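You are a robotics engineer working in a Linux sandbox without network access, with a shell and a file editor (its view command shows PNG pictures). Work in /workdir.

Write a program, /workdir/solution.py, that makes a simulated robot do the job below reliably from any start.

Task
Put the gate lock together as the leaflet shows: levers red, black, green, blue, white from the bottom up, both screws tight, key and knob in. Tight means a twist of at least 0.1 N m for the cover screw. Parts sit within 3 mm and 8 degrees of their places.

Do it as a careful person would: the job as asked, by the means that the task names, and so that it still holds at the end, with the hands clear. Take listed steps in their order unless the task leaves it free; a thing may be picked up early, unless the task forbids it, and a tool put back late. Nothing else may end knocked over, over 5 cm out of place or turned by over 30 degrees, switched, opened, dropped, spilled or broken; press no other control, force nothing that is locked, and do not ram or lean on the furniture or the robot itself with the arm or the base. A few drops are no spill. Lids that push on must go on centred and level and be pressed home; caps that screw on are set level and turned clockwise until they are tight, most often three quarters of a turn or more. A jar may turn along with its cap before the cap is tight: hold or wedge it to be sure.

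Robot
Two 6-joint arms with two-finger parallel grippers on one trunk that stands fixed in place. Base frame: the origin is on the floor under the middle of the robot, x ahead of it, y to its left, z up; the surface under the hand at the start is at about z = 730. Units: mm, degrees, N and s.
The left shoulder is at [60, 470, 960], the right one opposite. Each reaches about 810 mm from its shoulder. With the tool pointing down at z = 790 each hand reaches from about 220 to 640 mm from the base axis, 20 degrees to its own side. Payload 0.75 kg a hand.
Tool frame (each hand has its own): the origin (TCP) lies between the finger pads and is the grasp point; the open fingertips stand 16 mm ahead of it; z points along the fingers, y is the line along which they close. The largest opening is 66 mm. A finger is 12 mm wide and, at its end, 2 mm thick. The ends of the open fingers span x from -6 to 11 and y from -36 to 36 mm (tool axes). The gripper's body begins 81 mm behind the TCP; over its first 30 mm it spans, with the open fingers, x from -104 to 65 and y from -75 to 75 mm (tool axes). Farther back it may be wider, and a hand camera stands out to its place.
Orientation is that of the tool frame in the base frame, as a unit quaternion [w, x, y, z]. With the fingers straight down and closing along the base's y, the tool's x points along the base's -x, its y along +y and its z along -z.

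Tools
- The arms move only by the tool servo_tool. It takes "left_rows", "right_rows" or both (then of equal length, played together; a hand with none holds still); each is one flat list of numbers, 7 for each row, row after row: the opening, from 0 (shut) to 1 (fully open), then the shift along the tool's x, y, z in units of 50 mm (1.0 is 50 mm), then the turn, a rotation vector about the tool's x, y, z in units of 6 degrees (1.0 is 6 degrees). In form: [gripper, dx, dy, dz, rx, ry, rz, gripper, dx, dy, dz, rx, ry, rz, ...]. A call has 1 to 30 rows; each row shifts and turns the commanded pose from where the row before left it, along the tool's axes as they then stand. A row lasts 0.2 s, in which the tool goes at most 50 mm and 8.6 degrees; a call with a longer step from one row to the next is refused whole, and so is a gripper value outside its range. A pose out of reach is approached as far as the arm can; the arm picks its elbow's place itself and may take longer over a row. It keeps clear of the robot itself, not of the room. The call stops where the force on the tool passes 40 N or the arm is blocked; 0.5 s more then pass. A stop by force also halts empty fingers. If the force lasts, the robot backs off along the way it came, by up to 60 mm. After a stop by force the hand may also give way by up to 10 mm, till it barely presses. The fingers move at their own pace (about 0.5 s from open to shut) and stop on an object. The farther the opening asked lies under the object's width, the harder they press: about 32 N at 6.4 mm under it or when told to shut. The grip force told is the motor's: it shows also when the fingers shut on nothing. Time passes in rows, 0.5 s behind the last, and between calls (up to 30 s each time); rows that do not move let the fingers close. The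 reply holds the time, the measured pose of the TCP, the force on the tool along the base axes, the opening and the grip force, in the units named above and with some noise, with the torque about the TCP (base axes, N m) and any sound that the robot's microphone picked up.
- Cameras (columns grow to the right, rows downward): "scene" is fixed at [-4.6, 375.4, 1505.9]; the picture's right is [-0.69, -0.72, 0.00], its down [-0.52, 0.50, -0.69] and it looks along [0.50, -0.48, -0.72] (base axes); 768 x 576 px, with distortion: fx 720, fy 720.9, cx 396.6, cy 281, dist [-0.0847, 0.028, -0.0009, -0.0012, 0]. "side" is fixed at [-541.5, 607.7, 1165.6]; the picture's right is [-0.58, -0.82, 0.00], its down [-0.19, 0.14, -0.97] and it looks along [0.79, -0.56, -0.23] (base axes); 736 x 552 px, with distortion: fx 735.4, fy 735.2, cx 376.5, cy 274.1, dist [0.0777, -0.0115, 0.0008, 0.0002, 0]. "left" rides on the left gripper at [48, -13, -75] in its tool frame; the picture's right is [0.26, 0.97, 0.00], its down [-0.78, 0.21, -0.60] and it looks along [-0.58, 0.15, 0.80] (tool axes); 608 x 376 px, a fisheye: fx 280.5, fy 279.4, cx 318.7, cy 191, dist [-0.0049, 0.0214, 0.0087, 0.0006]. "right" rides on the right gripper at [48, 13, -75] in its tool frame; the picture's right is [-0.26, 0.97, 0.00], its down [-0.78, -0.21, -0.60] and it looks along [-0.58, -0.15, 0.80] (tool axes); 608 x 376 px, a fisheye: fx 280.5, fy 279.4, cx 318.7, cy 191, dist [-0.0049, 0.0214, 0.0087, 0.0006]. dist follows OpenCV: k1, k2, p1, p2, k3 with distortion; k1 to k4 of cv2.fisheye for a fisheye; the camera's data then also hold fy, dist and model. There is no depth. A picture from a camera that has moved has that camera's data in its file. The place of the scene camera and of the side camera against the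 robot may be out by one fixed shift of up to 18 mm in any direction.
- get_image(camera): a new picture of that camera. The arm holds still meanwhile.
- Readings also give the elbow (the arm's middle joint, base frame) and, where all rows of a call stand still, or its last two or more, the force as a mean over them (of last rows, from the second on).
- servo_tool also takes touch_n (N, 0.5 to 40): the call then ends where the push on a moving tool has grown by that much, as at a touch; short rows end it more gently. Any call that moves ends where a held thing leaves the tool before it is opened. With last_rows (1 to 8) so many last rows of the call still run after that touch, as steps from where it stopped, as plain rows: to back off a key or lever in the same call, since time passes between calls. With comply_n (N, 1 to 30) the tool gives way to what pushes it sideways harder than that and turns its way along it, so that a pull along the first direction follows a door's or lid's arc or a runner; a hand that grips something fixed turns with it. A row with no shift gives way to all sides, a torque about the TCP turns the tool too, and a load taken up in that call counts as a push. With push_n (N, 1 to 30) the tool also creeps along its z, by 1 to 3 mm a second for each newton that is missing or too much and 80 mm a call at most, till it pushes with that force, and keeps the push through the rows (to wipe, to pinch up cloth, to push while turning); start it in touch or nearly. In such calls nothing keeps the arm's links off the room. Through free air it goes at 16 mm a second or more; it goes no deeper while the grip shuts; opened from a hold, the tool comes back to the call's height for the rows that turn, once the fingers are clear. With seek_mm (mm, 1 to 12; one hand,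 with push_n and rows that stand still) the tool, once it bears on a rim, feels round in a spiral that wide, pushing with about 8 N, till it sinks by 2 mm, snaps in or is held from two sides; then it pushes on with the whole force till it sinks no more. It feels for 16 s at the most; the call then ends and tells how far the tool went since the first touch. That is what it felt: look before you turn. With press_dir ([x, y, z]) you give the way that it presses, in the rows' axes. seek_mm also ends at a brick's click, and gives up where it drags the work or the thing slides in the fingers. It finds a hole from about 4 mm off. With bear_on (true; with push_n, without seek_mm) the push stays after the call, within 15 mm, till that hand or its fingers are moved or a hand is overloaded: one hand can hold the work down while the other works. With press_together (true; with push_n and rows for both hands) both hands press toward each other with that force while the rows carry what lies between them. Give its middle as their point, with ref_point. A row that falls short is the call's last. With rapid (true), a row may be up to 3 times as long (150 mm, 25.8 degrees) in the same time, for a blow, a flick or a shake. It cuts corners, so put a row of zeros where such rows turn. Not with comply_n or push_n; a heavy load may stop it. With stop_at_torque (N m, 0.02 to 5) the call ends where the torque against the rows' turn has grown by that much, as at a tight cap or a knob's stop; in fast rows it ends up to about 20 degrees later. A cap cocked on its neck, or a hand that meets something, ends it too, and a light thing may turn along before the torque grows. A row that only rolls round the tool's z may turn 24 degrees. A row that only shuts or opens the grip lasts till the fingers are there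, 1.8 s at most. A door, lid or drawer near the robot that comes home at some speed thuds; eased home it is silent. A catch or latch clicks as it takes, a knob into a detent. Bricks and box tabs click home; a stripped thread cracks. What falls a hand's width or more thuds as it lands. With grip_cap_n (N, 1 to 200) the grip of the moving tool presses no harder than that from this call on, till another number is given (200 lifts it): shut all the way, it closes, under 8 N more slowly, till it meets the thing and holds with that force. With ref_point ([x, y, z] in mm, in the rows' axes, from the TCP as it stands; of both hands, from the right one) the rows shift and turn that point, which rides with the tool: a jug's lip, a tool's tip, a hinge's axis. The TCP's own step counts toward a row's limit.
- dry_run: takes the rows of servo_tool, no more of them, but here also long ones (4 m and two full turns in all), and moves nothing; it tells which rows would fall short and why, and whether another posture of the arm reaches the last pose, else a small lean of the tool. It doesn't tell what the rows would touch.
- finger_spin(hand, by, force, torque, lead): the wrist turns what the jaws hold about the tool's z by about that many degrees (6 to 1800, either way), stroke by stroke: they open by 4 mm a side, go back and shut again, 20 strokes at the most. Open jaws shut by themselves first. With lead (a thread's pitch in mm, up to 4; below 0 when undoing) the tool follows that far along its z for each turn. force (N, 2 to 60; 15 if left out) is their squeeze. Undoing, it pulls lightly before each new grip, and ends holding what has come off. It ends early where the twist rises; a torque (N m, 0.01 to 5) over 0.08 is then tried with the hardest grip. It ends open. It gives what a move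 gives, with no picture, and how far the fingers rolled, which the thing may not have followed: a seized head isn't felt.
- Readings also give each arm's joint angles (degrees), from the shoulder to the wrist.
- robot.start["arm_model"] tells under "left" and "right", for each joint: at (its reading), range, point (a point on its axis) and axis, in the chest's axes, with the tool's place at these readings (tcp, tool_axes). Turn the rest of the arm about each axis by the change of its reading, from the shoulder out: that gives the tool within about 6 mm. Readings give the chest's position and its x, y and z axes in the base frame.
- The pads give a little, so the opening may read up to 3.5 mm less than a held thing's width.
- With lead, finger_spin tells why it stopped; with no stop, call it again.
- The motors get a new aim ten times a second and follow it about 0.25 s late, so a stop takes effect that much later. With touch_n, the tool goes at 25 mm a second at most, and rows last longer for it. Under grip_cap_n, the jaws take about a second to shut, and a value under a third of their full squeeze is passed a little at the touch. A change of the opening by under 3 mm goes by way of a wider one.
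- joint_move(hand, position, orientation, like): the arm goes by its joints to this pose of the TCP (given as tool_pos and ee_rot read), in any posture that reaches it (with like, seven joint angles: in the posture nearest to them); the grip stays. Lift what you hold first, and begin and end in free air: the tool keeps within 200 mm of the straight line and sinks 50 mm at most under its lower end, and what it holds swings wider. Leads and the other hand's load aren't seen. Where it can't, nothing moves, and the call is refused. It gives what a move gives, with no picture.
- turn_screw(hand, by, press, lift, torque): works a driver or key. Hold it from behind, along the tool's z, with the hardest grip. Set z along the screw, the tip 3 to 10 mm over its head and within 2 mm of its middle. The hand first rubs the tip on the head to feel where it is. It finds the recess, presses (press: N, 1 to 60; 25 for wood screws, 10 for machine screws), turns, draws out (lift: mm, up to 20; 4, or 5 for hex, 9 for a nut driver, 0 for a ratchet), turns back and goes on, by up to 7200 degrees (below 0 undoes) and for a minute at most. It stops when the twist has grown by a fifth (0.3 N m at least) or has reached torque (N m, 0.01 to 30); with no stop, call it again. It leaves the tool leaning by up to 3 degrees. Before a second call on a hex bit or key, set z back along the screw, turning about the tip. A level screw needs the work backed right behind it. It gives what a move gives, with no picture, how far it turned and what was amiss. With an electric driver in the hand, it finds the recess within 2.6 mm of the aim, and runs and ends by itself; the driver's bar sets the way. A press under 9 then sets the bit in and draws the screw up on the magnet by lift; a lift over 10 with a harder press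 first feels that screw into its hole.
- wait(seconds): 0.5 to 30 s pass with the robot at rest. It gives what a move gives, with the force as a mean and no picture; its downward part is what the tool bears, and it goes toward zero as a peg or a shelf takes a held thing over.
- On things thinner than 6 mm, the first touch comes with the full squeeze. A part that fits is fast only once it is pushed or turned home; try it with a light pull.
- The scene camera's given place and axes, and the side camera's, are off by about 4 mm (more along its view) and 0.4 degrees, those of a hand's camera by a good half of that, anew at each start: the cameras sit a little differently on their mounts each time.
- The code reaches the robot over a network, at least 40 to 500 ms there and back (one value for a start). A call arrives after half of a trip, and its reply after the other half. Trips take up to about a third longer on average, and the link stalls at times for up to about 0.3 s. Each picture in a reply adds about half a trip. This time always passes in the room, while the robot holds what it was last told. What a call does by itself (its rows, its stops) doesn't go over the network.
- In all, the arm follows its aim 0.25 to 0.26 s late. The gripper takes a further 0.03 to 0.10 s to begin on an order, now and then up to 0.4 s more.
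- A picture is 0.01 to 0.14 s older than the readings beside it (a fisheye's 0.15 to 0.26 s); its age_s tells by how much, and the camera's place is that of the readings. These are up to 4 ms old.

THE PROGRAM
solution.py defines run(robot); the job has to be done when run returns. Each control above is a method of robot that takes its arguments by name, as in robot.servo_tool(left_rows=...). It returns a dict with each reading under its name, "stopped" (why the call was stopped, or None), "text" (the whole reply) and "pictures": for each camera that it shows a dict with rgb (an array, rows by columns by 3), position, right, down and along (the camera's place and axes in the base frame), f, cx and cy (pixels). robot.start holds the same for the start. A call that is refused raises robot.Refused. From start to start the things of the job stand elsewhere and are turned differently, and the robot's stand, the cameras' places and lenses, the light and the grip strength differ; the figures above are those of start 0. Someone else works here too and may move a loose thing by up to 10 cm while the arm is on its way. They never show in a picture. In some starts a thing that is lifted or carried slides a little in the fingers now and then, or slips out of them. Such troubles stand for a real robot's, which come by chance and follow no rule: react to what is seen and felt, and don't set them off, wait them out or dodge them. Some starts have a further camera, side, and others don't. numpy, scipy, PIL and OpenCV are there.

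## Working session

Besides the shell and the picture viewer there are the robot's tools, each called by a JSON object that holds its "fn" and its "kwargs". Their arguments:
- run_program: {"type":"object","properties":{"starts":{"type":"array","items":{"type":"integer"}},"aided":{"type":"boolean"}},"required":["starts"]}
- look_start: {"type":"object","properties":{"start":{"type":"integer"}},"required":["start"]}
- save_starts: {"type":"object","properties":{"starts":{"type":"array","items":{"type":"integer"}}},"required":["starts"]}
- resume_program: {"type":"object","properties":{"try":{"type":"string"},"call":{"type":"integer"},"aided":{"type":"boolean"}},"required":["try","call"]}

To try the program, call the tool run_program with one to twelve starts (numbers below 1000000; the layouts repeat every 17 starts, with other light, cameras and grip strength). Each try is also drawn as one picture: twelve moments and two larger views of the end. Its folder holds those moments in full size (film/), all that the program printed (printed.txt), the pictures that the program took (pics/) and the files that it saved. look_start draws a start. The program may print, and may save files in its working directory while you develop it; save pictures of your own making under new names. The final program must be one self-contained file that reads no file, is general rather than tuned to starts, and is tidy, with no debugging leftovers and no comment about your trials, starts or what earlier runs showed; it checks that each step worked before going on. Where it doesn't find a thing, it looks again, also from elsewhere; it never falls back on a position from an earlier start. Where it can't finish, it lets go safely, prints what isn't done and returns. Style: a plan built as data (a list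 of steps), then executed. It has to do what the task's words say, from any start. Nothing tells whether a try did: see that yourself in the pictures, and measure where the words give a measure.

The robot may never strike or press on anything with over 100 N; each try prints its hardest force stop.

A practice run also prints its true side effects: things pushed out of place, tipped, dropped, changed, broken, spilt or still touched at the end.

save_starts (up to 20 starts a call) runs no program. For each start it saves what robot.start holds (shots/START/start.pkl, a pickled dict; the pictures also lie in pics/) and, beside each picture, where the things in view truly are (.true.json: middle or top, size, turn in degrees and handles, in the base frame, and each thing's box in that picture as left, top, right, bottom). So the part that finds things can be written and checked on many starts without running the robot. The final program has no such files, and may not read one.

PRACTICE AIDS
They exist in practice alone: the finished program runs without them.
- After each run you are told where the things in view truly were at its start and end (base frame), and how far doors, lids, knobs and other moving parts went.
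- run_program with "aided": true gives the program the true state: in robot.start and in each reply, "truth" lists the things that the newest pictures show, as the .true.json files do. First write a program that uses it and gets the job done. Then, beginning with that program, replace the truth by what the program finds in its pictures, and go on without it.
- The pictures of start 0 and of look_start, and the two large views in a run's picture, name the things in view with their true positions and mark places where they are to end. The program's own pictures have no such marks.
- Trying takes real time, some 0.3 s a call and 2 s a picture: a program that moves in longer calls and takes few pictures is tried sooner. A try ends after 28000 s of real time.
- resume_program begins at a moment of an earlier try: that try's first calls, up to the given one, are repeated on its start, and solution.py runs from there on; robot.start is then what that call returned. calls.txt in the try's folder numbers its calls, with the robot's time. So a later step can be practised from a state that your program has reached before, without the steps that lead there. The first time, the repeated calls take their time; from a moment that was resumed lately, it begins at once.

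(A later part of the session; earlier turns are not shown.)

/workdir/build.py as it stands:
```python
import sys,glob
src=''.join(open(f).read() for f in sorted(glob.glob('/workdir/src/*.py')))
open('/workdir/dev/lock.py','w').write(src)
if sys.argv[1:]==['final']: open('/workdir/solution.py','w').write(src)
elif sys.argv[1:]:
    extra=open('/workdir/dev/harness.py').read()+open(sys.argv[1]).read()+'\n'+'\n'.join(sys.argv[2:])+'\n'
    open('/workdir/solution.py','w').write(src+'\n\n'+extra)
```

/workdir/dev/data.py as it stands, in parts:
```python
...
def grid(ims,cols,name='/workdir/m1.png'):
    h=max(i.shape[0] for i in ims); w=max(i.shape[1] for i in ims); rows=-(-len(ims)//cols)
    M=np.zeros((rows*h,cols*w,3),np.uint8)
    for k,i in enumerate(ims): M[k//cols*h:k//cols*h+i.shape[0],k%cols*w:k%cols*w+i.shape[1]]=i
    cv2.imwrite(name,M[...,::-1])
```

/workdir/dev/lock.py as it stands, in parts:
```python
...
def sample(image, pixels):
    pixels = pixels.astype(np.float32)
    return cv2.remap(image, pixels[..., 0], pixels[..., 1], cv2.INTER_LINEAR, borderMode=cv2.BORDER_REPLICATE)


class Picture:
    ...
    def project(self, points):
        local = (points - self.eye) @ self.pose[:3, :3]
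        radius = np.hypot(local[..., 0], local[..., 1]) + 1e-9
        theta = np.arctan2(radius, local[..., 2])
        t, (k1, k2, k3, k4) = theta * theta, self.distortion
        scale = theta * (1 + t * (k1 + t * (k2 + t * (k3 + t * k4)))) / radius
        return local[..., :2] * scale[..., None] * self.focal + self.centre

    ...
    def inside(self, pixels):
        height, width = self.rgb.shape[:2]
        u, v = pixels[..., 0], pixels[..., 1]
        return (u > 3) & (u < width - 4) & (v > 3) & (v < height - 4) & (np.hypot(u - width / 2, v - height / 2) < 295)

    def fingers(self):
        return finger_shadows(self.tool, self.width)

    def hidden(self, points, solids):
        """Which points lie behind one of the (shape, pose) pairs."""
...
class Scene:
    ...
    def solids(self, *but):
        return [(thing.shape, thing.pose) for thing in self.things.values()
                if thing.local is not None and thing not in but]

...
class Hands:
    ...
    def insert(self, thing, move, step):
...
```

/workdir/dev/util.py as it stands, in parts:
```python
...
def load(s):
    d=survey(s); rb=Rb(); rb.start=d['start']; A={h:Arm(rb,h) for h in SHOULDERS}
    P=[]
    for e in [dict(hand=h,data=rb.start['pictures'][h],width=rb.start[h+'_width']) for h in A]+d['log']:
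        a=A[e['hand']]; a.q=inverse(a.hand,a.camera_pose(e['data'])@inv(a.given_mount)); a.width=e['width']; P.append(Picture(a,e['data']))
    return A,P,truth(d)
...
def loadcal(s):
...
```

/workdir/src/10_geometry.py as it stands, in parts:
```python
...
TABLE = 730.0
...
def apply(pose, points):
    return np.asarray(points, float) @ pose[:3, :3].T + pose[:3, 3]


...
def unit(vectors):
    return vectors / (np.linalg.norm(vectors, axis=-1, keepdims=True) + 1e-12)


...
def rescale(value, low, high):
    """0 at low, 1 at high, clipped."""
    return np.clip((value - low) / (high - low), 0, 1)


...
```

```bash
cd /workdir; cat dev/harness.py dev/x3.py dev/x6.py dev/x7.py dev/x8.py dev/x9.py dev/x10.py
```

```text
import pickle, sys, types, time, os, io, traceback
np.set_printoptions(precision=2,suppress=True,linewidth=200)
LOG=[]; STATE={'calls':0}
_m=types.ModuleType('solmod'); sys.modules['solmod']=_m
for _k,_v in list(globals().items()):
    if isinstance(_v,type) and _v.__module__==__name__:
        _v.__module__='solmod'; setattr(_m,_k,_v)
class Proxy:
    def __init__(s,r): s.r=r; s.start=r.start; s.Refused=r.Refused; s.truth={}; s.note(r.start); s.t=r.start.get('time',0)
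    def note(s,r):
        t=r.get('truth')
        if t is None: return
        s.last=t['things'] if isinstance(t,dict) else t
        for x in s.last:
            k=x['name']
            if k=='cover screw': k=next(n for n in ('cover screw','cover screw2','x') if n=='x' or n not in s.truth or np.linalg.norm(np.array(s.truth[n]['centre'])-x['centre'])<5)
            s.truth[k]=x
    def __getattr__(s,n):
        def f(**k):
            r=getattr(s.r,n)(**k); STATE['calls']+=1; s.t=r.get('time',s.t)
            if n=='get_image': s.note(r)
            if n not in('get_image','servo_tool') or r.get('stopped') or 'sound' in r.get('text',''):
                dbg('  !!',n,STATE['calls'],r.get('stopped'),[l for l in r.get('text','').split('\n') if not l.startswith(('left_','right_','chest','time'))])
            return r
        return f
DBG=open('dbg.txt','w')
def dbg(*a): print(*a,file=DBG,flush=True)
def shape_name(sh):
    for k,v in globals().items():
        if v is sh: return k
    return next((t.name for t in HANDS.scene.things.values() if t.shape is sh),'?')
_search=Guess.search
def search(self,pictures,*a,**k):
    f=_search(self,pictures,*a,**k)
    if len(pictures)==1 and STATE.get('log'):
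        p=pictures[0]; n=shape_name(self.shape)
        LOG.append(dict(call=STATE['calls'],name=n,rgb=p.rgb,pose=p.pose,tool=p.tool,width=p.width,hand=p.arm.hand,guess=self.pose,pivot=self.pivot,sigma=self.sigma,solids=[(shape_name(a),b) for a,b in self.solids],fit=f.pose,score=f.score))
        dbg(f'   #{len(LOG)-1} c{STATE["calls"]} {n} {f.score:.2f}/{f.support:.0f}',untwist(inv(self.pivot)@f.pose@inv(self.pose)@self.pivot))
    return f
Guess.search=search
def wrap(cls,name,after):
    g=getattr(cls,name)
    def f(self,*a,**k):
        r=g(self,*a,**k); after(self,r,*a,**k); return r
    setattr(cls,name,f)
#wrap(Hands,'close_in',lambda s,r,arm,goal:dbg('  close_in',-arm.offset_to(goal),untwist(inv(goal)@arm.pose)[3:]))
#wrap(Hands,'line_up',lambda s,r,arm,goal:dbg('  line_up',-arm.offset_to(goal)-2*arm.stride(goal),untwist(inv(goal)@arm.pose)[3:]))
wrap(Hands,'lower',lambda s,r,arm,goal,*a,**k:dbg('  lower',-arm.offset_to(goal),arm.force))
wrap(Hands,'approach',lambda s,r,arm,goal,hs:dbg('  approach',hs[-1],-arm.offset_to(raised(goal,hs[-1])),untwist(inv(goal)@arm.pose)[3:]))
wrap(Hands,'reach_for',lambda s,r,t,m:dbg('  reach',-m.arm.offset_to(t.pose@m.grasp.pose)))
_press=Arm.press
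def press(s,*a,**k):
    P=s.pose; r=_press(s,*a,**k); dbg('  press',a,k,-s.offset_to(P),s.force,[l for l in s.reply['text'].split('\n') if not l.startswith(('left_','right_','chest','left j','right j'))]); return r
Arm.press=press
wrap(Planner,'next_move',lambda s,m,t,g:dbg('  move',m and (m.arm.hand,round(angle(m.grasp.pose[:3,2],-UP)),round(m.cost,1),m.final,m.goal[:3,3])))
wrap(Arm,'grip',lambda s,r,o:dbg('  grip',s.hand,round(o,1),'->',s.width,s.reply[s.hand+'_finger_force']))
class Pk(pickle.Pickler):
    def persistent_id(s,o):
        if isinstance(o,Proxy): return 'robot'
class Upk(pickle.Unpickler):
    def persistent_load(s,i): return ROBOT
def checkpoint(k):
    b=io.BytesIO(); sc=HANDS.scene
    st=dict(calls=STATE['calls'],arms={h:{a:v for a,v in vars(x).items() if a not in('robot','held','reply')} for h,x in HANDS.arms.items()},
        things={n:(t.holder and getattr(t.holder,'name',None),t.local,t.landmark,isinstance(t.holder,Arm) and t.holder.hand) for n,t in sc.things.items()},
        sight=[(a.hand,*r) for a,*r in sc.calibration.sightings],cov=sc.calibration.covariance,extra={a:v for a,v in vars(sc).items() if a not in('arms','things','calibration','pictures')})
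    pickle.dump(st,open(f'ck{k}.pkl','wb'))
def restore(path):
    st=pickle.load(open(path,'rb')); sc=HANDS.scene; STATE['calls']=st['calls']
    for h,d in st['arms'].items(): vars(HANDS.arms[h]).update(d); HANDS.arms[h].hold(None)
    for n,(holder,local,lm,hand) in st['things'].items():
        if n not in sc.things: continue
        t=sc.things[n]; t.holder=HANDS.arms[hand] if hand else holder and sc.things[holder]; t.local=local; t.landmark=lm
        if hand: HANDS.arms[hand].hold(t)
    sc.calibration.sightings=[(HANDS.arms[h],*r) for h,*r in st['sight']]; sc.calibration.covariance=st['cov']; vars(sc).update(st['extra'])
def truth_poses(T):
    out={}
    M={'lock case':('case',(0,0)),'dead bolt':('bolt',(0,0)),'bevelled latch':('latch',(0,-6)),'brass ward ring':('ring',(0,0)),
       'brass follower':('follower',(-2.7,0)),'lock cover plate':('cover',(0,0)),'gate key':('key',(0,0)),'brass door knob':('knob',(0,0)),
       'cover screw':('first screw',(0,0)),'cover screw2':('second screw',(0,0))}
    for c in LEVERS: M[c+'-marked lock lever']=(c+' lever',(27.5,-LEVERS[c][0]/2))
    for k,(n,o) in M.items():
        if k in T:
            t=T[k]; z=t['foot_top_z'][0] if n!='cover' else t['centre'][2]-7
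            out[n]=shift(*t['centre'][:2],z)@turn('z',t['yaw'])@shift(-o[0],-o[1])
    return out
def begin(robot,resume=None):
    global HANDS,ROBOT
    ROBOT=Proxy(robot)
    if resume: ROBOT.start=pickle.load(open(os.path.dirname(resume)+'/start.pkl','rb'))
    pickle.dump(ROBOT.start,open('start.pkl','wb'))
    HANDS=Hands(ROBOT)
    if resume: restore(resume)
    return HANDS
def finish():
    pickle.dump(LOG,open('fits.pkl','wb')); print('cpu',round(time.process_time()))
CALLS=[]
_send=Arm.send
def send(self,aims,rest=0,**o):
    a0,q0,t0=self.aim.copy(),self.q.copy(),self.robot.t
    r=_send(self,aims,rest,**o)
    CALLS.append(dict(call=STATE['calls'],hand=self.hand,aim0=a0,q0=q0,aims=np.array(aims),rest=rest,q=self.q.copy(),t0=t0,t=self.robot.t,force=self.force,held=self.held and self.held.name,stopped=r,pose=self.pose,tag=STATE.get('tag'),lagstate=self.lag.state.copy(),direction=self.direction.copy(),torque=self.reply[self.hand+'_wrist_torque']))
    return r
Arm.send=send
_finish=finish
def finish(): pickle.dump(CALLS,open('calls.pkl','wb')); _finish()

def run(robot):
    try: main(robot)
    except Setback as e: print('setback',e)
    except Exception: print(traceback.format_exc())
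    finish()
RESUME=None; FIRST=0; LAST=10
VIEWS={'left':[(400,100,0,15),(450,160,30,15),(550,220,30,0),(350,330,0,15)],
       'right':[(300,-20,0,15),(500,-200,0,15),(500,-260,60,15),(500,-440,60,15),(300,-560,90,15)]}
def aided_survey(H):
    sc=H.scene; P=[Picture(a,H.robot.start['pictures'][h]) for h,a in H.arms.items()]
    a=H.arms['right']; a.follow([a.joints(shift(380,-330,960)@DOWN)])
    for h,a in H.arms.items():
        for x,y,yaw,lean in VIEWS[h]:
            a.follow([a.joints(shift(x,y,960)@turn('z',yaw)@turn('y',lean)@DOWN)],rest=1); P.append(a.look())
        seat_camera(a,[p for p in P if p.arm is a])
    for p in P: p.update()
    TP=truth_poses(H.robot.truth); cal=sc.calibration
    for n,p in TP.items():
        t=sc.things[n]; t.put(p)
        if n not in('cover','knob','key'): t.landmark=Landmark(p)
    names=['case']+[c+' lever' for c in LEVERS]+['bolt','latch']
    for n in names:
        t=sc.things[n]
        for p in P:
            lm=t.landmark; g=Guess(t.shape,lm.pose,lm.pose,np.hypot(cal.doubt(p,lm.pose),[1,1,.2,.2,.2,1]))
            if g.outline(p,np.zeros(6))[3].sum()<200: continue
            f=g.search([p])
            if f.score>0.5:
                cal.add(p,lm,f)
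                if n=='case':
                    cal.solve(1)
                    for q in P: q.update()
        cal.solve(1)
        for q in P: q.update()
    for n,t in sc.things.items():
        if n in names: t.put(t.landmark.pose)
        else:
            f=Guess(t.shape,t.pose,t.pose,(4,4,.3,.3,.3,1) if n!='cover' else (4,4,3,4,4,1)).search(P); t.put(f.pose); dbg(n,f.score,untwist(inv(TP[n])@f.pose))
            if t.landmark: t.landmark=Landmark(level(f.pose,t.landmark.pose[2,3]))
STEPS=None
def main(robot):
    H=begin(robot,RESUME)
    if not RESUME: aided_survey(H)
    STATE['log']=True
    for k in STEPS or range(FIRST,LAST):
        st=PLAN[k]; checkpoint(k); print(k,st.part,'call',STATE['calls'],'t',H.robot.t); dbg('STEP',k,st.part,STATE['calls'],H.robot.t)
        st.run(H); dbg('  seated',untwist(inv(H.scene.things[st.base].pose@st.seat)@H.scene.things[st.part].pose))
    checkpoint(99); print('end',STATE['calls'])
def txt(r): return [l for l in r['text'].split('\n') if not l.startswith(('left_','right_','chest','left j','right j'))]
def main(robot):
    global SEEN
    SEEN=0.3
    H=begin(robot,RESUME); STATE['log']=True
    sc=H.scene; th=sc.things['first screw']; st=PLAN[10]; base=sc.things['cover']
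    st.seat=shift(-68,43,-15)
    st.entry=17.6
    move=H.planner.next_move(th,base.pose@shift(-68,43,-3))
    H.pick(th,move); arm=move.arm
    checkpoint(20); print('ck20',STATE['calls'])
    seat=inv(base.pose)@move.goal@shift(z=-12)
    seated=lambda: base.pose@seat@inv(th.local)
    H.travel(arm,raised(seated(),st.entry+24))
    sc.see(base,H.look_at_held(arm))
    H.approach(arm,seated(),(st.entry+17,st.entry+11))
    sc.see(base,H.look_at_held(arm))
    H.approach(arm,seated(),(st.entry+8,st.entry+5.5,st.entry+3))
    left=H.lower(arm,seated())
    sc.see(base,H.look_at_held(arm))
    dbg('screw in cover',untwist(inv(base.pose)@th.pose))
    checkpoint(21); print('ck21',STATE['calls'])
    H.let_go(arm,11,th.pose,base)
    p=arm.look(); sc.see(base,p); sc.see(th,p,(1,1,3,2,2,1))
    dbg('screw in cover',untwist(inv(base.pose)@th.pose))
    dbg([ (x['name'],x['centre'],x.get('foot_top_z')) for x in H.robot.last if 'screw' in x['name'] or 'cover' in x['name']])
    checkpoint(22); print('ck22',STATE['calls'])
def tr(H,*names): dbg([ (x['name'],x['centre'],x.get('foot_top_z'),x['yaw']) for x in H.robot.last if any(n in x['name'] for n in names) and x['centre'][2]>745])
LAST7=1; LEAN=6; HAND_='left'; N=12
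def main(robot):
    global SEEN
    SEEN=0.3
    H=begin(robot,RESUME); STATE['log']=True
    sc=H.scene; th=sc.things['first screw']; base=sc.things['cover']; arm=H.arms[HAND_]
    head=apply(base.pose,(-68,43,2.6+7.3))
    out=math.degrees(math.atan2(*(head-SHOULDERS[arm.hand])[1::-1]))
    def tool(h,roll=0): return shift(*apply(base.pose,(-68,43,h)))@turn('z',out)@turn('y',-LEAN)@DOWN@shift(z=-16)@turn('z',roll)
    def off(): return apply(inv(tool(2.6)@shift(z=16)),apply(arm.pose,(0,0,16)))
    arm.opening=21
    H.travel(arm,raised(tool(5),34))
    sc.see(base,arm.look())
    arm.roll(-150)
    H.approach(arm,tool(5,-150),(22,14,8))
    for k in range(N):
        if k==6: checkpoint(25); print('ck25',STATE['calls'])
        H.approach(arm,tool(4,-150),(5,2,0))
        dbg('stroke',k,H.robot.t,off(),arm.twist)
        arm.grip(0); dbg('   shut',off(),arm.force,arm.twist)
        if k>=6:
            for j in range(20):
                r=arm.roll(15,pace=15); arm.look(); dbg('   step',r,arm.q[5].round(1),(arm.aim-arm.q)[5].round(2),off(),arm.force,round(arm.twist,3),arm.width,[(x['centre'],x['yaw']) for x in H.robot.last if x['name'] in('cover screw','lock case') and x['centre'][2]>745])
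                if r or arm.twist>0.2: return
        r=k<6 and arm.roll(300); dbg('   rolled',r,arm.q[5],off(),arm.force,arm.twist,arm.width)
        if r:
            for j in range(2):
                r2=arm.roll(20,pace=10); dbg('   more',r2,arm.q[5],off(),arm.force,arm.twist,arm.width)
        arm.grip(21); dbg('   open',off(),arm.force)
        arm.line(raised(arm.pose,7))
        arm.roll(-150-arm.q[5]); dbg('   back',off())
        arm.look(); tr(H,'screw','case')
        if r: break
    dbg([x for x in H.robot.last if 'cover screw' in x['name']])
    H.lift(arm,40)
    checkpoint(24); print('ck24',STATE['calls'])
LEAN=5; HAND_='left'
def main(robot):
    H=begin(robot,RESUME); STATE['log']=True
    sc=H.scene; base=sc.things['cover']; arm=H.arms[HAND_]
    def T(): return [(x['centre'],x['yaw']) for x in H.robot.last if x['name'] in('cover screw','lock case') and x['centre'][2]>745]
    H.lift(arm,30); arm.roll(-arm.q[5]); sc.see(base,arm.look())
    head=apply(base.pose,(-68,43,2.6+7.3))
    out=math.degrees(math.atan2(*(head-SHOULDERS[arm.hand])[1::-1]))
    def tool(h,roll=0,yaw=0,x=0): return shift(*apply(base.pose,(-68,43,h)))@turn('z',out+yaw)@turn('y',-LEAN)@DOWN@shift(-x,0,-16)@turn('z',roll)
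    def off(x=0): return apply(inv(tool(2.6)@shift(z=16)),apply(arm.pose,(x,0,16)))
    arm.roll(-150); H.approach(arm,tool(4,-150),(20,12))
    for by in (300,75):
        H.approach(arm,tool(4,-150),(5,2,0)); arm.grip(0); arm.roll(by); arm.grip(21); arm.line(raised(arm.pose,7)); arm.roll((-150 if by==300 else 0)-arm.q[5]); arm.look(); dbg(T())
    checkpoint(26); print('ck26',STATE['calls'])
    for k in range(3):
        H.approach(arm,tool(4,0,25,3.8),(8,5,2,0)); arm.grip(0); dbg('shut',off(3.8),arm.force)
        P=arm.pose; c=apply(P,(3.8,0,16))
        for j in range(1,7):
            r=arm.line(shift(*c)@turn('z',-10*j)@shift(*-c)@P,free=False,rest=3); arm.look()
            dbg('   step',r,arm.q[5].round(1),(arm.aim-arm.q)[5].round(2),off(3.8),arm.force,round(arm.twist,3),arm.width,T())
        arm.grip(21); arm.line(raised(arm.pose,7))
    dbg(arm.reply['text'])
def main(robot):
    global SEEN
    SEEN=0.2
    H=begin(robot,RESUME); STATE['log']=True
    sc=H.scene; base=sc.things['cover']
    dbg([x for x in H.robot.truth.values() if 'key' in x['name'] or 'knob' in x['name']])
    key=sc.things['key']; knob=sc.things['knob']
    m=H.planner.next_move(knob,base.pose@PLAN[13].seat); arm=m.arm
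    out=math.degrees(math.atan2(*(knob.pose[:3,3]-SHOULDERS[arm.hand])[1::-1]))
    for yaw,lean in ((0,25),(-40,25),(40,30),(0,45)):
        H.travel(arm,shift(*apply(knob.pose,(0,0,85)))@turn('z',out+yaw)@turn('y',-lean)@DOWN@inv(FINGERTIP)); sc.measure(knob,arm.look(),(2,2,1,1,1,20))
    m=H.planner.next_move(key,base.pose@PLAN[12].seat); arm=m.arm
    H.pick(key,m); checkpoint(30); print('ck30',STATE['calls'])
    H.lift(arm,30); H.look_at_held(arm)
    o=H.arms['left' if arm.hand=='right' else 'right']
    arm.line(shift(380,-60,900)@turn('z',45)@DOWN); H.look_at_held(arm)
    o.follow([o.joints(shift(380,30,870)@turn('z',-90)@turn('y',-60)@DOWN)],rest=1)
    for k in range(3):
        sc.measure(key,o.look(),(2,2,2,2,2,2)); arm.roll(45)
    H.park(o)
def main(robot):
    H=begin(robot,RESUME); L,R=H.arms['left'],H.arms['right']; out=[]
    R.opening=20
    R.line(shift(400,-100,900)@DOWN)
    def look_from(eye,at):
        best=None
        for roll in range(0,360,30):
            z=unit(np.array(at)-eye); x=unit(np.cross(UP,z)); C=frame(np.array([x,np.cross(z,x),z]).T,eye)@turn('z',roll)
            T=C@inv(L.mount); m=joint_margin('left',T)
            if apply(T,hand_points(66))[:,2].min()>850 and (best is None or m>best[0]): best=m,T
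        dbg(best[0]); return best[1]
    L.follow([L.joints(look_from(np.array([400,170,990.]),(400,-100,990)))],rest=1)
    for r in (0,45,45,45,45,-225,-45):
        if r: R.roll(r)
        p=L.look(); out.append(dict(rgb=p.rgb,pose=p.pose,tool=p.tool,width=p.width,hand='left',other=R.pose,ow=R.width))
    pickle.dump(out,open('hand.pkl','wb'))
```

```bash
cd /workdir; cat dev/data.py dev/util.py dev/d1.py dev/d2.py dev/vf.py dev/p1.py dev/mont.py; ls shots | head -30; ls runs; df -h . | tail -1
```

```text
import pickle,glob,json,numpy as np,cv2
def survey(s):
    f=[g for g in sorted(glob.glob(f'/workdir/runs/01[1-4]_start{s}/log.pkl'))][-1]
    return pickle.load(open(f,'rb'))
def things(t): return t['things'] if isinstance(t,dict) else t
def truth(d):
    T={}
    for t in [d['start'].get('truth')]+[e['truth'] for e in d['log']]:
        if t is None: continue
        for x in things(t):
            k=x['name']
            if k=='cover screw':
                k=next((n for n in ('cover screw','cover screw2') if n not in T or np.linalg.norm(np.array(T[n]['centre'])-x['centre'])<5))
            T.setdefault(k,x)
    return T
def grid(ims,cols,name='/workdir/m1.png'):
    h=max(i.shape[0] for i in ims); w=max(i.shape[1] for i in ims); rows=-(-len(ims)//cols)
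    M=np.zeros((rows*h,cols*w,3),np.uint8)
    for k,i in enumerate(ims): M[k//cols*h:k//cols*h+i.shape[0],k%cols*w:k%cols*w+i.shape[1]]=i
    cv2.imwrite(name,M[...,::-1])
from lock import *
from data import *
import time
np.set_printoptions(precision=2,suppress=True,linewidth=200)
LV={'red':(5.9,-2),'black':(1.4,-7),'green':(4.4,-4),'blue':(2.8,-8),'white':(7.3,-3)}
LVS={c:lever(*p) for c,p in LV.items()}
def truth_poses(T):
    out={}
    M={'lock case':('case',CASE,(0,0)),'dead bolt':('bolt',BOLT,(0,0)),'bevelled latch':('latch',LATCH,(0,-6)),'brass ward ring':('ring',RING,(0,0)),
       'brass follower':('follower',FOLLOWER,(-2.7,0)),'lock cover plate':('cover',COVER,(0,0)),'gate key':('key',KEY,(0,0)),'brass door knob':('knob',KNOB,(0,0)),
       'cover screw':('screw1',SCREW,(0,0)),'cover screw2':('screw2',SCREW,(0,0))}
    for c in LV: M[c+'-marked lock lever']=(c,LVS[c],(27.5,-LV[c][0]/2))
    for k,(n,sh,o) in M.items():
        if k in T:
            t=T[k]; z=t['foot_top_z'][0] if n!='cover' else t['centre'][2]-7
            out[n]=(sh,shift(*t['centre'][:2],z)@turn('z',t['yaw'])@shift(-o[0],-o[1]))
    return out
class Rb: pass
def load(s):
    d=survey(s); rb=Rb(); rb.start=d['start']; A={h:Arm(rb,h) for h in SHOULDERS}
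    P=[]
    for e in [dict(hand=h,data=rb.start['pictures'][h],width=rb.start[h+'_width']) for h in A]+d['log']:
        a=A[e['hand']]; a.q=inverse(a.hand,a.camera_pose(e['data'])@inv(a.given_mount)); a.width=e['width']; P.append(Picture(a,e['data']))
    return A,P,truth(d)
def draw(pic,items,scale=1,crop=None,fingers=True):
    im=cv2.resize(pic.rgb,None,fx=scale,fy=scale,interpolation=cv2.INTER_CUBIC)
    for k,it in enumerate(items):
        sh,T=it[:2]; col=it[2] if len(it)>2 else (0,255,0)
        for u in pic.outline(sh,T,pic.fingers() if fingers else [])[1]:
            x,y=np.round((u+.5)*scale-.5).astype(int); im[y:y+1+(scale>2),x:x+1+(scale>2)]=col
    if crop is not None:
        c,r=crop; x,y=(np.array(c)*scale).astype(int); r=int(r*scale)
        im=cv2.copyMakeBorder(im,r,r,r,r,cv2.BORDER_CONSTANT); x=int(np.clip(x,0,im.shape[1]-2*r)); y=int(np.clip(y,0,im.shape[0]-2*r)); im=im[y:y+2*r,x:x+2*r]
    return im
def loadcal(s):
    A,P,T=load(s); C,L=pickle.load(open('/workdir/dev/cal.pkl','rb'))[s]; TP=truth_poses(T)
    for h,a in A.items(): a.errors,a.mount=C[h]
    for p in P: p.update()
    a=np.array([TP[n][1][:2,3] for n in L]); b=np.array([L[n][:2,3] for n in L])
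    ca,cb=a.mean(0),b.mean(0); H=(a-ca).T@(b-cb); th=np.degrees(np.arctan2(H[0,1]-H[1,0],H[0,0]+H[1,1]))
    G=shift(*cb)@turn('z',th)@shift(*-ca)
    TP={n:(sh,L[n] if n in L else G@T0) for n,(sh,T0) in TP.items()}
    return A,P,T,TP,G
from util import *
import lock
def paint(p,shape,pose,mask,val=1,kinds=None):
    tri=shape.triangles[(shape.signs>0)&~np.isin(shape.kinds,('hole','pit'))]
    for t in np.round(p.project(apply(pose,tri))*8).astype(np.int32): cv2.fillConvexPoly(mask,t,val,shift=3)
rows=[]
for s in range(17):
    A,P,T,TP,G=loadcal(s)
    for k,p in enumerate(P):
        fing=np.zeros(p.rgb.shape[:2],np.uint8); v,u=np.mgrid[:376:4,:608:4]; px=np.stack([u,v],-1).reshape(-1,2).astype(float)
        r=p.rays(px); hid=p.hidden(p.eye+r*200,p.fingers()); w=p.eye+r*((730-p.eye[2])/np.minimum(r[:,2],-1e-3))[:,None]
        ok=~hid&p.inside(px)&(w[:,0]>240)&(w[:,0]<640)&(w[:,1]>-520)&(w[:,1]<330)
        lg=np.log(cv2.GaussianBlur(p.rgb.astype(np.float32),(0,0),.6)+4); F=np.stack([lg[...,1],lg[...,0]-lg[...,1],lg[...,2]-lg[...,1]],-1)
        ref=np.median(F[v,u].reshape(-1,3)[ok],0); F=F-ref
        sol=[x for x in TP.values()]
        def add(kind,pts,solids):
            pts=pts[p.inside(p.project(pts))]; pts=pts[~p.hidden(pts,solids+p.fingers())]
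            if len(pts): f=sample(F,p.project(pts)[None])[0]; rows.extend((s,k,kind,*x,*ref) for x in f)
        rs=np.random.default_rng(0); R=lambda x0,x1,y0,y1,z,n=20: np.c_[rs.uniform(x0,x1,n),rs.uniform(y0,y1,n),np.full(n,z)]
        add('table',w[ok][::15],sol+[(KEY_BLOCK,TP['key'][1]),(RAILS,TP['white'][1])])
        add('dark',apply(TP['case'][1],R(-70,70,-45,45,4.1)),sol); add('dark',apply(TP['cover'][1],R(10,70,-35,10,2.8)),[])
        add('steel',apply(TP['bolt'][1],R(28,72,-8,8,24.6)),sol); add('steel',apply(TP['latch'][1],R(34,54,-4,4,23.6)),sol)
        for n in('screw1','screw2'): add('screw',apply(TP[n][1],R(-2,2,-2,2,24.1,10)),sol)
        add('key',apply(TP['key'][1],R(-1,1,-3,3,86,10)),sol)
        add('knob',apply(TP['knob'][1],R(-12,12,-12,12,73)),sol); add('brass',apply(TP['ring'][1],R(-2,2,4.5,6.5,9.1,8)),sol); add('brass',apply(TP['follower'][1],R(-8,-6,-3,3,24.6,8)),sol)
        add('wood',apply(TP['key'][1],R(20,70,-20,20,24.1)),sol)
        for c in LV: add(c,apply(TP[c][1],R(12,22,-10,10,3.7,8)),sol); add('brass',apply(TP[c][1],R(-8,5,7,12,3.7,4)),sol)
pickle.dump(rows,open('colours.pkl','wb'))
from util import *
rows=pickle.load(open('colours.pkl','rb')); K=np.array([r[2] for r in rows]); X=np.array([r[3:6] for r in rows]); ims=[]
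print('ref',np.percentile([r[6:] for r in rows],[1,10,50,90,99],axis=0).T)
for k in dict.fromkeys(K):
    x=X[K==k]; print(k,len(x),*np.percentile(x,[3,15,50,85,97],axis=0).T)
    two=[]
    for j,(lo,hi) in ((1,(-.8,.8)),(0,(-2.4,1.2))):
        H=np.histogram2d(x[:,j],x[:,2],140,[(lo,hi),(-1,1)])[0][::-1]; H=(255*np.log1p(H)/np.log1p(H.max())).astype(np.uint8); H=cv2.cvtColor(cv2.resize(H,(280,280),interpolation=0),cv2.COLOR_GRAY2RGB)
        H[:,140]=(0,90,0); H[int(280*hi/(hi-lo))]=(0,90,0); H[:,-1]=H[-1]=(90,0,0); two.append(H)
    ims.append(cv2.putText(np.hstack(two),k,(3,14),0,.5,(255,255,0)))
grid(ims,3)
"""view logged fits: vf.py run ids [scale] [radius]"""
from util import *
import sys,lock
TH={t.name:t.shape for t in lock_parts()}
def shp(n): return getattr(lock,n,None) or TH.get(n)
class FA: 
    def __init__(s,e): s.q=np.zeros(6); s.width=e['width']; s.e=e; s.mount=inv(e['tool'])@e['pose']; s.hand=e['hand']
    def true_pose(s,q): return s.e['tool']
def pic(e): return Picture(FA(e),dict(rgb=e['rgb'],f=280.5,fy=279.4,cx=318.7,cy=191.,dist=np.array([-0.0049,0.0214,0.0087,0.0006])))
def fits(run): return pickle.load(open(sorted(glob.glob(f'/workdir/runs/{run}*/fits.pkl'))[-1],'rb'))
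def show(e,scale=1,r=None,guess=False,plain=False):
    p=pic(e); im=cv2.resize(p.rgb,None,fx=scale,fy=scale,interpolation=cv2.INTER_CUBIC); sh=shp(e['name'])
    if p.rgb.mean()<200: im=(255*(im/255.)**0.7).astype(np.uint8)
    sol=[(shp(n),T) for n,T in e['solids'] if shp(n)]+p.fingers()
    for T,col in ([(e['guess'],(255,0,0))] if guess else [])+([] if plain else [(e['fit'],(0,255,0))]):
        for u in p.outline(sh,T,sol)[1]:
            x,y=np.round((u+.5)*scale-.5).astype(int); im[y:y+1+(scale>2),x:x+1+(scale>2)]=col
    if r:
        x,y=(np.clip(p.project(apply(e['fit'],sh.middle)),0,(607,375))*scale).astype(int); R=int(r*scale)
        im=cv2.copyMakeBorder(im,R,R,R,R,cv2.BORDER_CONSTANT)[y:y+2*R,x:x+2*R].copy()
    cv2.putText(im,f"{e['name']} {e['score']:.2f}",(3,14),0,.5,(255,255,0),1); return im
if __name__=='__main__':
    L=fits(sys.argv[1]); ids=sys.argv[2].split(','); sc=float(sys.argv[3]) if len(sys.argv)>3 else 1; r=int(sys.argv[4]) if len(sys.argv)>4 else None
    ims=[show(L[int(i.strip('pg'))],sc,r,'g' in i,'p' in i) for i in ids]
    grid(ims,min(len(ims),max(1,1830//ims[0].shape[1])))
from util import *
import sys
NM={'screw1':'first screw','screw2':'second screw',**{c:c+' lever' for c in LV}}
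def scene_for(s):
    A,P,T,TP,G=loadcal(s); sc=Scene(list(A.values()))
    for n,(sh,p) in TP.items(): sc.things[NM.get(n,n)].put(p)
    sc.things['block']=Thing('block',KEY_BLOCK,local=sc.things['key'].pose)
    sc.things['rails']=Thing('rails',RAILS,local=sc.things['white lever'].pose)
    return sc,P
def d(m,th):
    return f'{m.arm.hand[0]}{angle(m.grasp.pose[:3,2],-UP)*np.sign(m.grasp.pose[2,0]+1e-9):.0f}{"*" if m.grasp.width!=th.grasps[0].width else ""}/{m.cost:.0f}'
if __name__=='__main__':
  for s in range(int(sys.argv[1]),17,2):
    sc,P=scene_for(s); pl=Planner(sc); out=[]; t=time.process_time()
    for st in PLAN:
        if not isinstance(st,Insert): continue
        th=sc.things[st.part]; goal=sc.things[st.base].pose@st.seat; o=[]
        for k in range(3):
            m=pl.next_move(th,raised(goal,st.drop))
            o.append('--' if m is None else d(m,th))
            if m is None or m.final: break
            th.put(m.goal)
        out.append(st.part[:4]+':'+'>'.join(o))
        th.put(goal)
    print(s,' '.join(out),round(time.process_time()-t,1),flush=True)
import sys
from PIL import Image, ImageDraw
def mont(files,out,cols=3,scale=1,rot=0,crop=None):
    ims=[]
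    for f in files:
        im=Image.open(f).convert('RGB')
        if crop: im=im.crop(crop)
        if rot: im=im.rotate(rot,expand=True)
        im=im.resize((int(im.width*scale),int(im.height*scale)),Image.LANCZOS)
        ImageDraw.Draw(im).text((3,3),f.split('/')[-1][:-4],fill=(255,255,0)); ims.append(im)
    w=max(i.width for i in ims);h=max(i.height for i in ims)
    M=Image.new('RGB',(w*min(cols,len(ims)),h*((len(ims)+cols-1)//cols)))
    for i,im in enumerate(ims): M.paste(im,((i%cols)*w,(i//cols)*h))
    M.save(out)
if __name__=='__main__':
    import argparse
    a=argparse.ArgumentParser();a.add_argument('f',nargs='+');a.add_argument('-c',type=int,default=3);a.add_argument('-s',type=float,default=1);a.add_argument('-r',type=int,default=0);a.add_argument('-o',default='/workdir/m1.png');a.add_argument('-x',type=int,nargs=4)
    a=a.parse_args();mont(a.f,a.o,a.c,a.s,a.r,a.x)
0
1
10
11
12
13
14
15
16
2
3
4
5
6
7
8
9
002_start0
003_start0
004_start2
005_start2
005_start4
006_start2
007_start2
008_start2
009_start2
010_start2
011_start0
012_start1
013_start2
013_start3
013_start4
013_start5
013_start6
013_start7
013_start8
013_start9
014_start10
014_start11
014_start12
014_start13
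014_start14
014_start15
014_start16
015_start1
016_start1
017_start1
018_start1
019_start1
020_start1
021_start1
022_start1
023_start1
024_start1
025_start1
026_start1
027_start1
028_start1
029_start1
030_start1
031_start1
032_start1
033_start1
034_start1
/dev/vda        252G  2.4G   79G   3% /
```

View /workdir/start0/pics/000_scene.png

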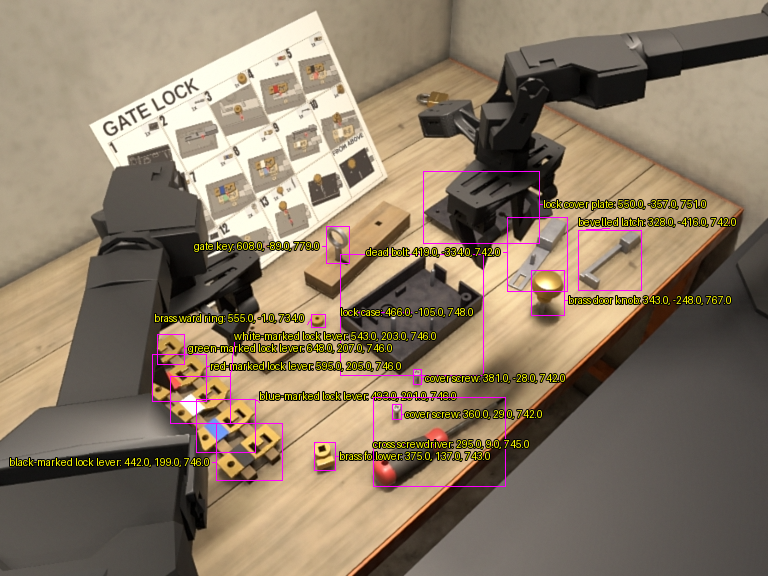

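```bash
cd /workdir; export OMP_NUM_THREADS=1; python3 build.py; cd dev; cat > g1.py <<'E'
from util import *
import sys
A,P,T=load(int(sys.argv[1]))
grid([p.rgb for p in P],3)
E
python3 g1.py 4
```

```text
(no output)
```

View /workdir/m1.png

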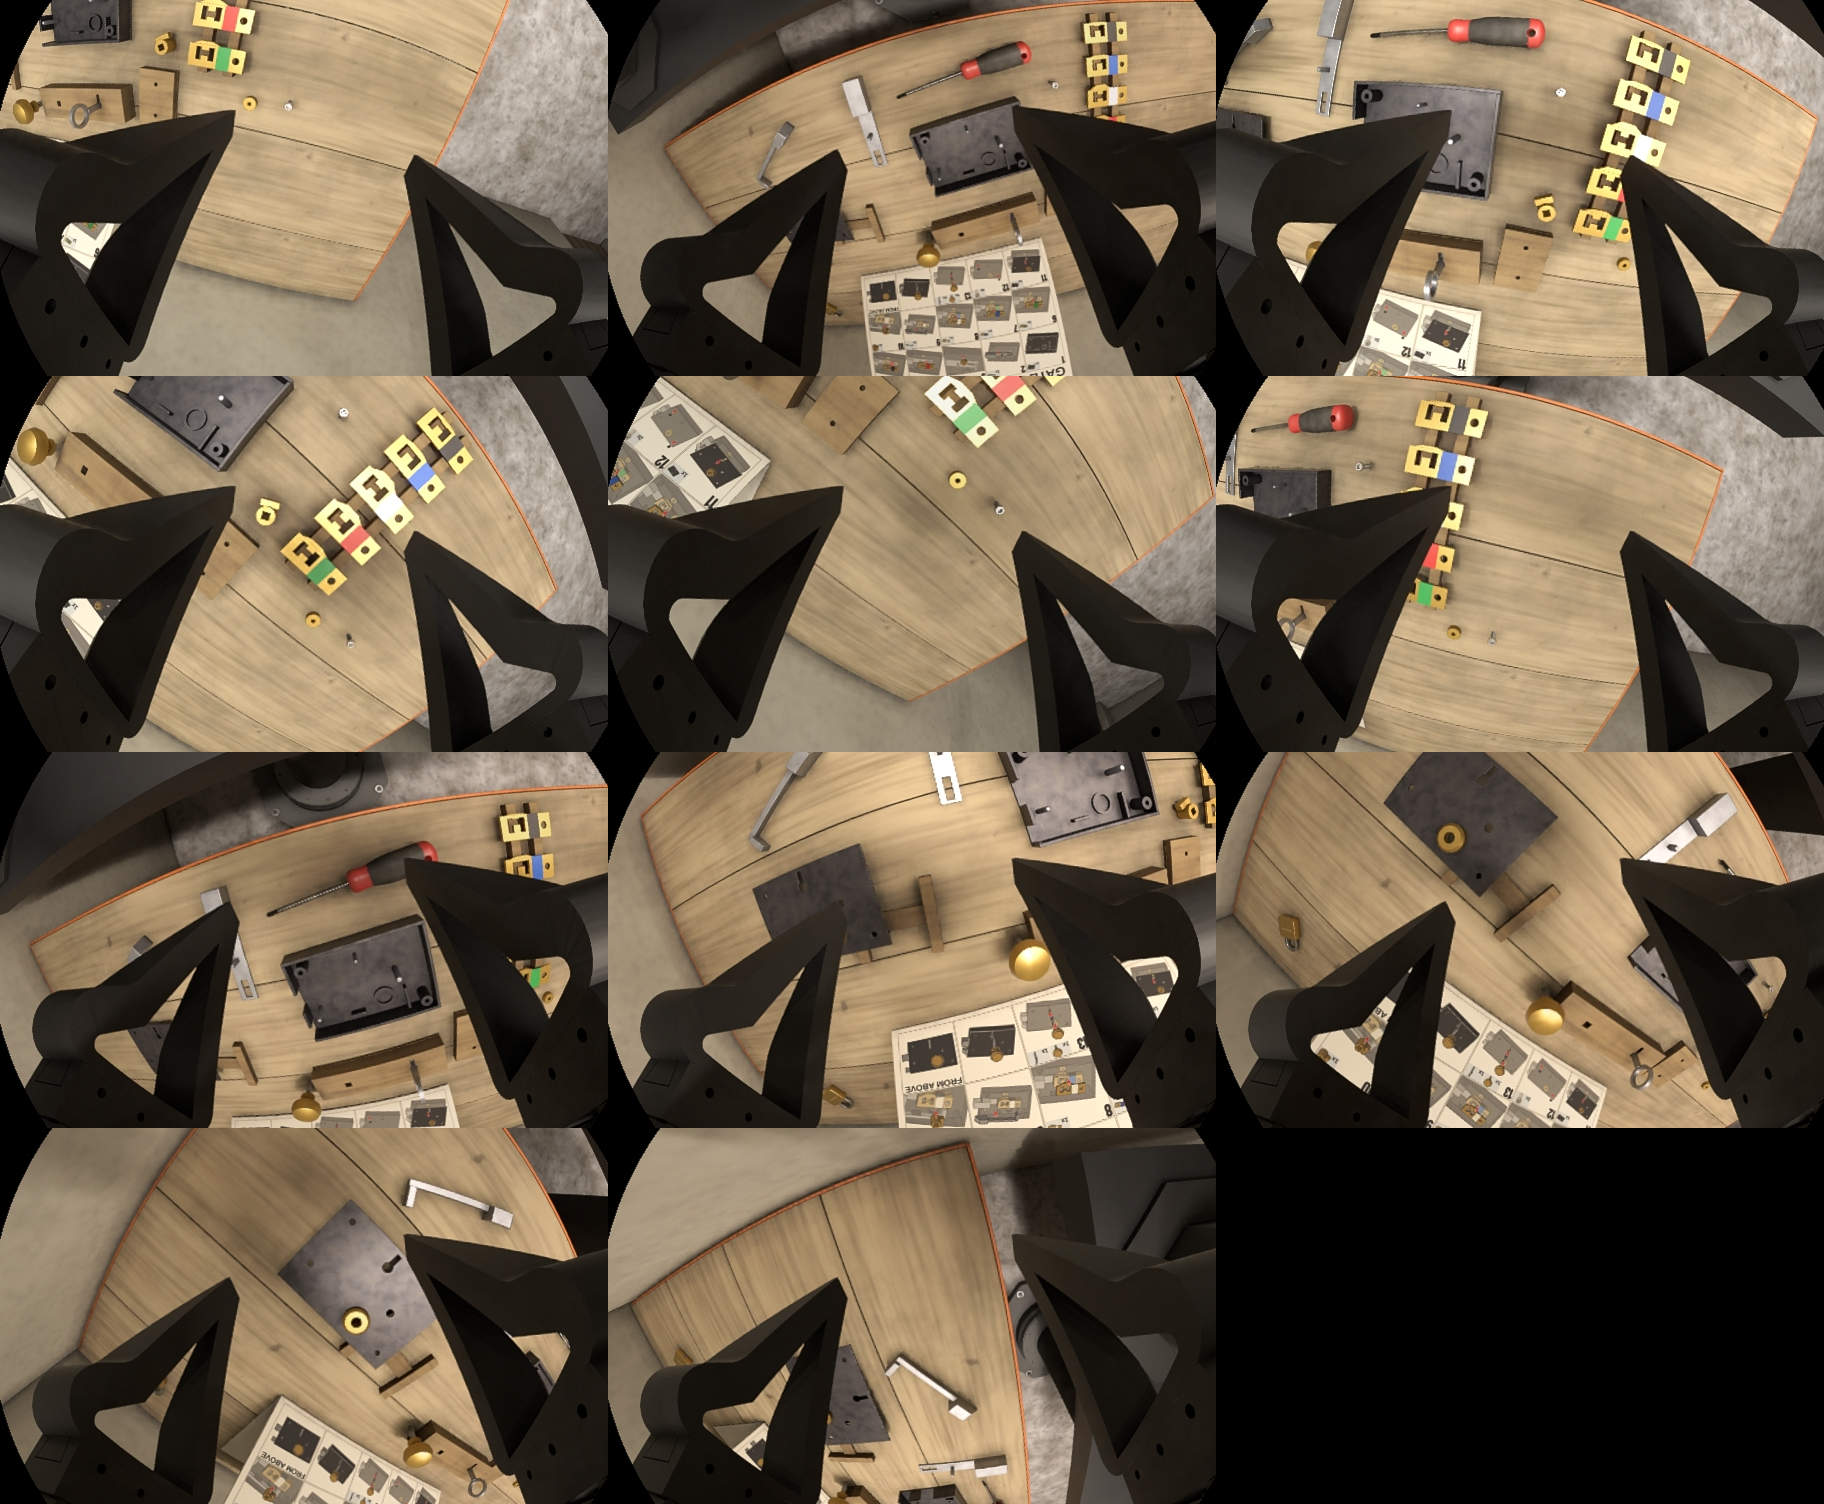

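```bash
cd /workdir; export OMP_NUM_THREADS=1; cat > src/65_finding.py <<'E'


# ---------------------------------------------------------------- finding things by their colours

CELL = 2
MAP_CORNER, MAP_SIZE = np.array([160, -720]), np.array([304, 592])
MATERIALS = ("seen", "table", "ground", "wood", "dark", "steel", "brass", "red", "green", "blue", "white", "black")


def colours(rgb):
    """Logarithms of the brightness, and of red and blue against green."""
    red, green, blue = cv2.split(np.log(cv2.GaussianBlur(rgb.astype(np.float32), (0, 0), 0.6) + 4))
    return cv2.merge([green, red - green, blue - green])


def silhouettes(picture, solids):
    """The pixels that show neither the lens's rim nor one of the solids."""
    height, width = picture.rgb.shape[:2]
    clear = picture.inside(np.mgrid[:width, :height].T).astype(np.uint8)
    for shape, pose in solids:
        for rings, _ in shape.pieces:
            corners = rings.reshape(-1, 3)
            points = apply(pose, (corners[:, None] + corners[::max(1, len(corners) // 8)]).reshape(-1, 3) / 2)
            points = points[unit(points - picture.eye) @ picture.pose[:3, 2] > 0.1]
            if len(points):
                cv2.fillConvexPoly(clear, cv2.convexHull(picture.project(points).round().astype(np.int32)), 0)
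    return cv2.erode(clear, np.ones((3, 3)))


def table_colour(pictures):
    """The commonest colour in the middle of the table."""
    points = np.array(list(itertools.product(range(260, 640, 10), range(-520, 330, 10), [TABLE])))
    found = []
    for picture in pictures:
        pixels = picture.project(points)
        pixels = pixels[picture.inside(pixels) & ~picture.hidden(points, picture.fingers())].astype(int)
        found.append(colours(picture.rgb)[pixels[:, 1], pixels[:, 0]])
    return np.median(np.concatenate(found), 0)


def materials(picture):
    """How much each pixel looks like each of the materials."""
    light, red, blue = cv2.split(colours(picture.rgb) - picture.arm.table_colour)
    grey = rescale(blue, 0.06, 0.13) * rescale(blue, 0.5, 0.38) * rescale(red, -0.4, -0.3) * rescale(red, 0.3, 0.15)
    glare = rescale(picture.rgb.min(2), 190, 230)
    maps = {
        "seen": np.ones_like(light),
        "table": rescale(np.hypot(red, blue), 0.08, 0.04),
        "ground": rescale(np.hypot(red - 0.03, (blue + 0.03) / 1.2), 0.14, 0.09) * (1 - glare),
        "wood": rescale(np.hypot(red - 0.08, blue + 0.09), 0.09, 0.05),
        "dark": grey * rescale(light, 0.5, 0.1),
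        "steel": np.maximum(grey * rescale(light, -1.3, -0.8), glare),
        "brass": np.maximum(rescale(blue, -0.15, -0.27) * rescale(red, 0.4, 0.3), glare * 0.7),
        "red": rescale(red, 0.2, 0.35),
        "green": rescale(red, -0.28, -0.42) * rescale(blue, 0.2, 0.05),
        "blue": rescale(blue, 0.33, 0.45),
        "white": np.maximum(grey, glare) * rescale(light, 0.1, 0.3),
        "black": grey * rescale(light, 0.2, 0),
    }
    return np.stack([maps[name] for name in MATERIALS]).astype(np.float32)


class TopView:
    """Pictures laid together as seen from above, on planes at any height; known solids are left out."""

    def __init__(self, pictures, solids):
        self.views = [(picture, materials(picture) * silhouettes(picture, solids + picture.fingers()))
                      for picture in pictures]
        self.layers = {}

    def layer(self, material, height):
        if (material, height) not in self.layers:
            cells = np.mgrid[:MAP_SIZE[0]:8, :MAP_SIZE[1]:8].transpose(1, 2, 0) + 3.5
            points = np.insert(MAP_CORNER + CELL * cells, 2, TABLE + height, axis=2)
            total, size = 0, tuple(MAP_SIZE[::-1])
            for picture, maps in self.views:
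                pixels = cv2.resize(picture.project(points), size)
                weight = cv2.resize(np.maximum(-unit(points - picture.eye)[..., 2], 0) ** 4, size).astype(np.float32)
                total = total + sample(maps[MATERIALS.index(material)], pixels) * weight
            self.layers[material, height] = total
        return self.layers[material, height]

    def share(self, material, height, unseen=0.0):
        return (self.layer(material, height) + 0.03 * unseen) / (self.layer("seen", height) + 0.03)
E
python3 build.py; cd dev; cat > g2.py <<'E'
from util import *
import sys
ims=[]
for s in map(int,sys.argv[1].split(',')):
    A,P,T,TP,G=loadcal(s)
    for a in A.values():
        a.table_colour=table_colour([p for p in P if p.arm is a]); print(s,a.hand,a.table_colour,np.ptp([table_colour([p]) for p in P if p.arm is a],axis=0))
    t=time.time(); V=TopView(P,[]); t1=time.time()
    for ms,h in ((('brass','table','steel'),4),(('wood','ground','dark'),24),(('red','green','blue'),16),(('white','black','brass'),16)):
        ims.append((np.stack([V.share(m,h) for m in ms],-1)[::-1,::-1]*255).astype(np.uint8))
    print(t1-t,time.time()-t1)
grid([cv2.resize(i,None,fx=1.5,fy=1.5) for i in ims],2)
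E
python3 g2.py 4,12
```

```text
4 left [ 5.06  0.14 -0.25] [0.15 0.01 0.02]
4 right [ 4.98  0.17 -0.28] [0.18 0.   0.01]Traceback (most recent call last):
  File "/workdir/dev/g2.py", line 8, in <module>
    t=time.time(); V=TopView(P,[]); t1=time.time()
                     ~~~~~~~^^^^^^
  File "/workdir/dev/lock.py", line 1009, in __init__
    self.views = [(picture, materials(picture) * silhouettes(picture, solids + picture.fingers()))
                                                 ~~~~~~~~~~~^^^^^^^^^^^^^^^^^^^^^^^^^^^^^^^^^^^^^
  File "/workdir/dev/lock.py", line 968, in silhouettes
    cv2.fillConvexPoly(clear, cv2.convexHull(picture.project(points).round().astype(np.int32)), 0)
    ~~~~~~~~~~~~~~~~~~^^^^^^^^^^^^^^^^^^^^^^^^^^^^^^^^^^^^^^^^^^^^^^^^^^^^^^^^^^^^^^^^^^^^^^^^^^^^
cv2.error: OpenCV(4.12.0) :-1: error: (-5:Bad argument) in function 'fillConvexPoly'
> Overload resolution failed:
>  - Layout of the output array img is incompatible with cv::Mat
>  - Expected Ptr<cv::UMat> for argument 'img'
```

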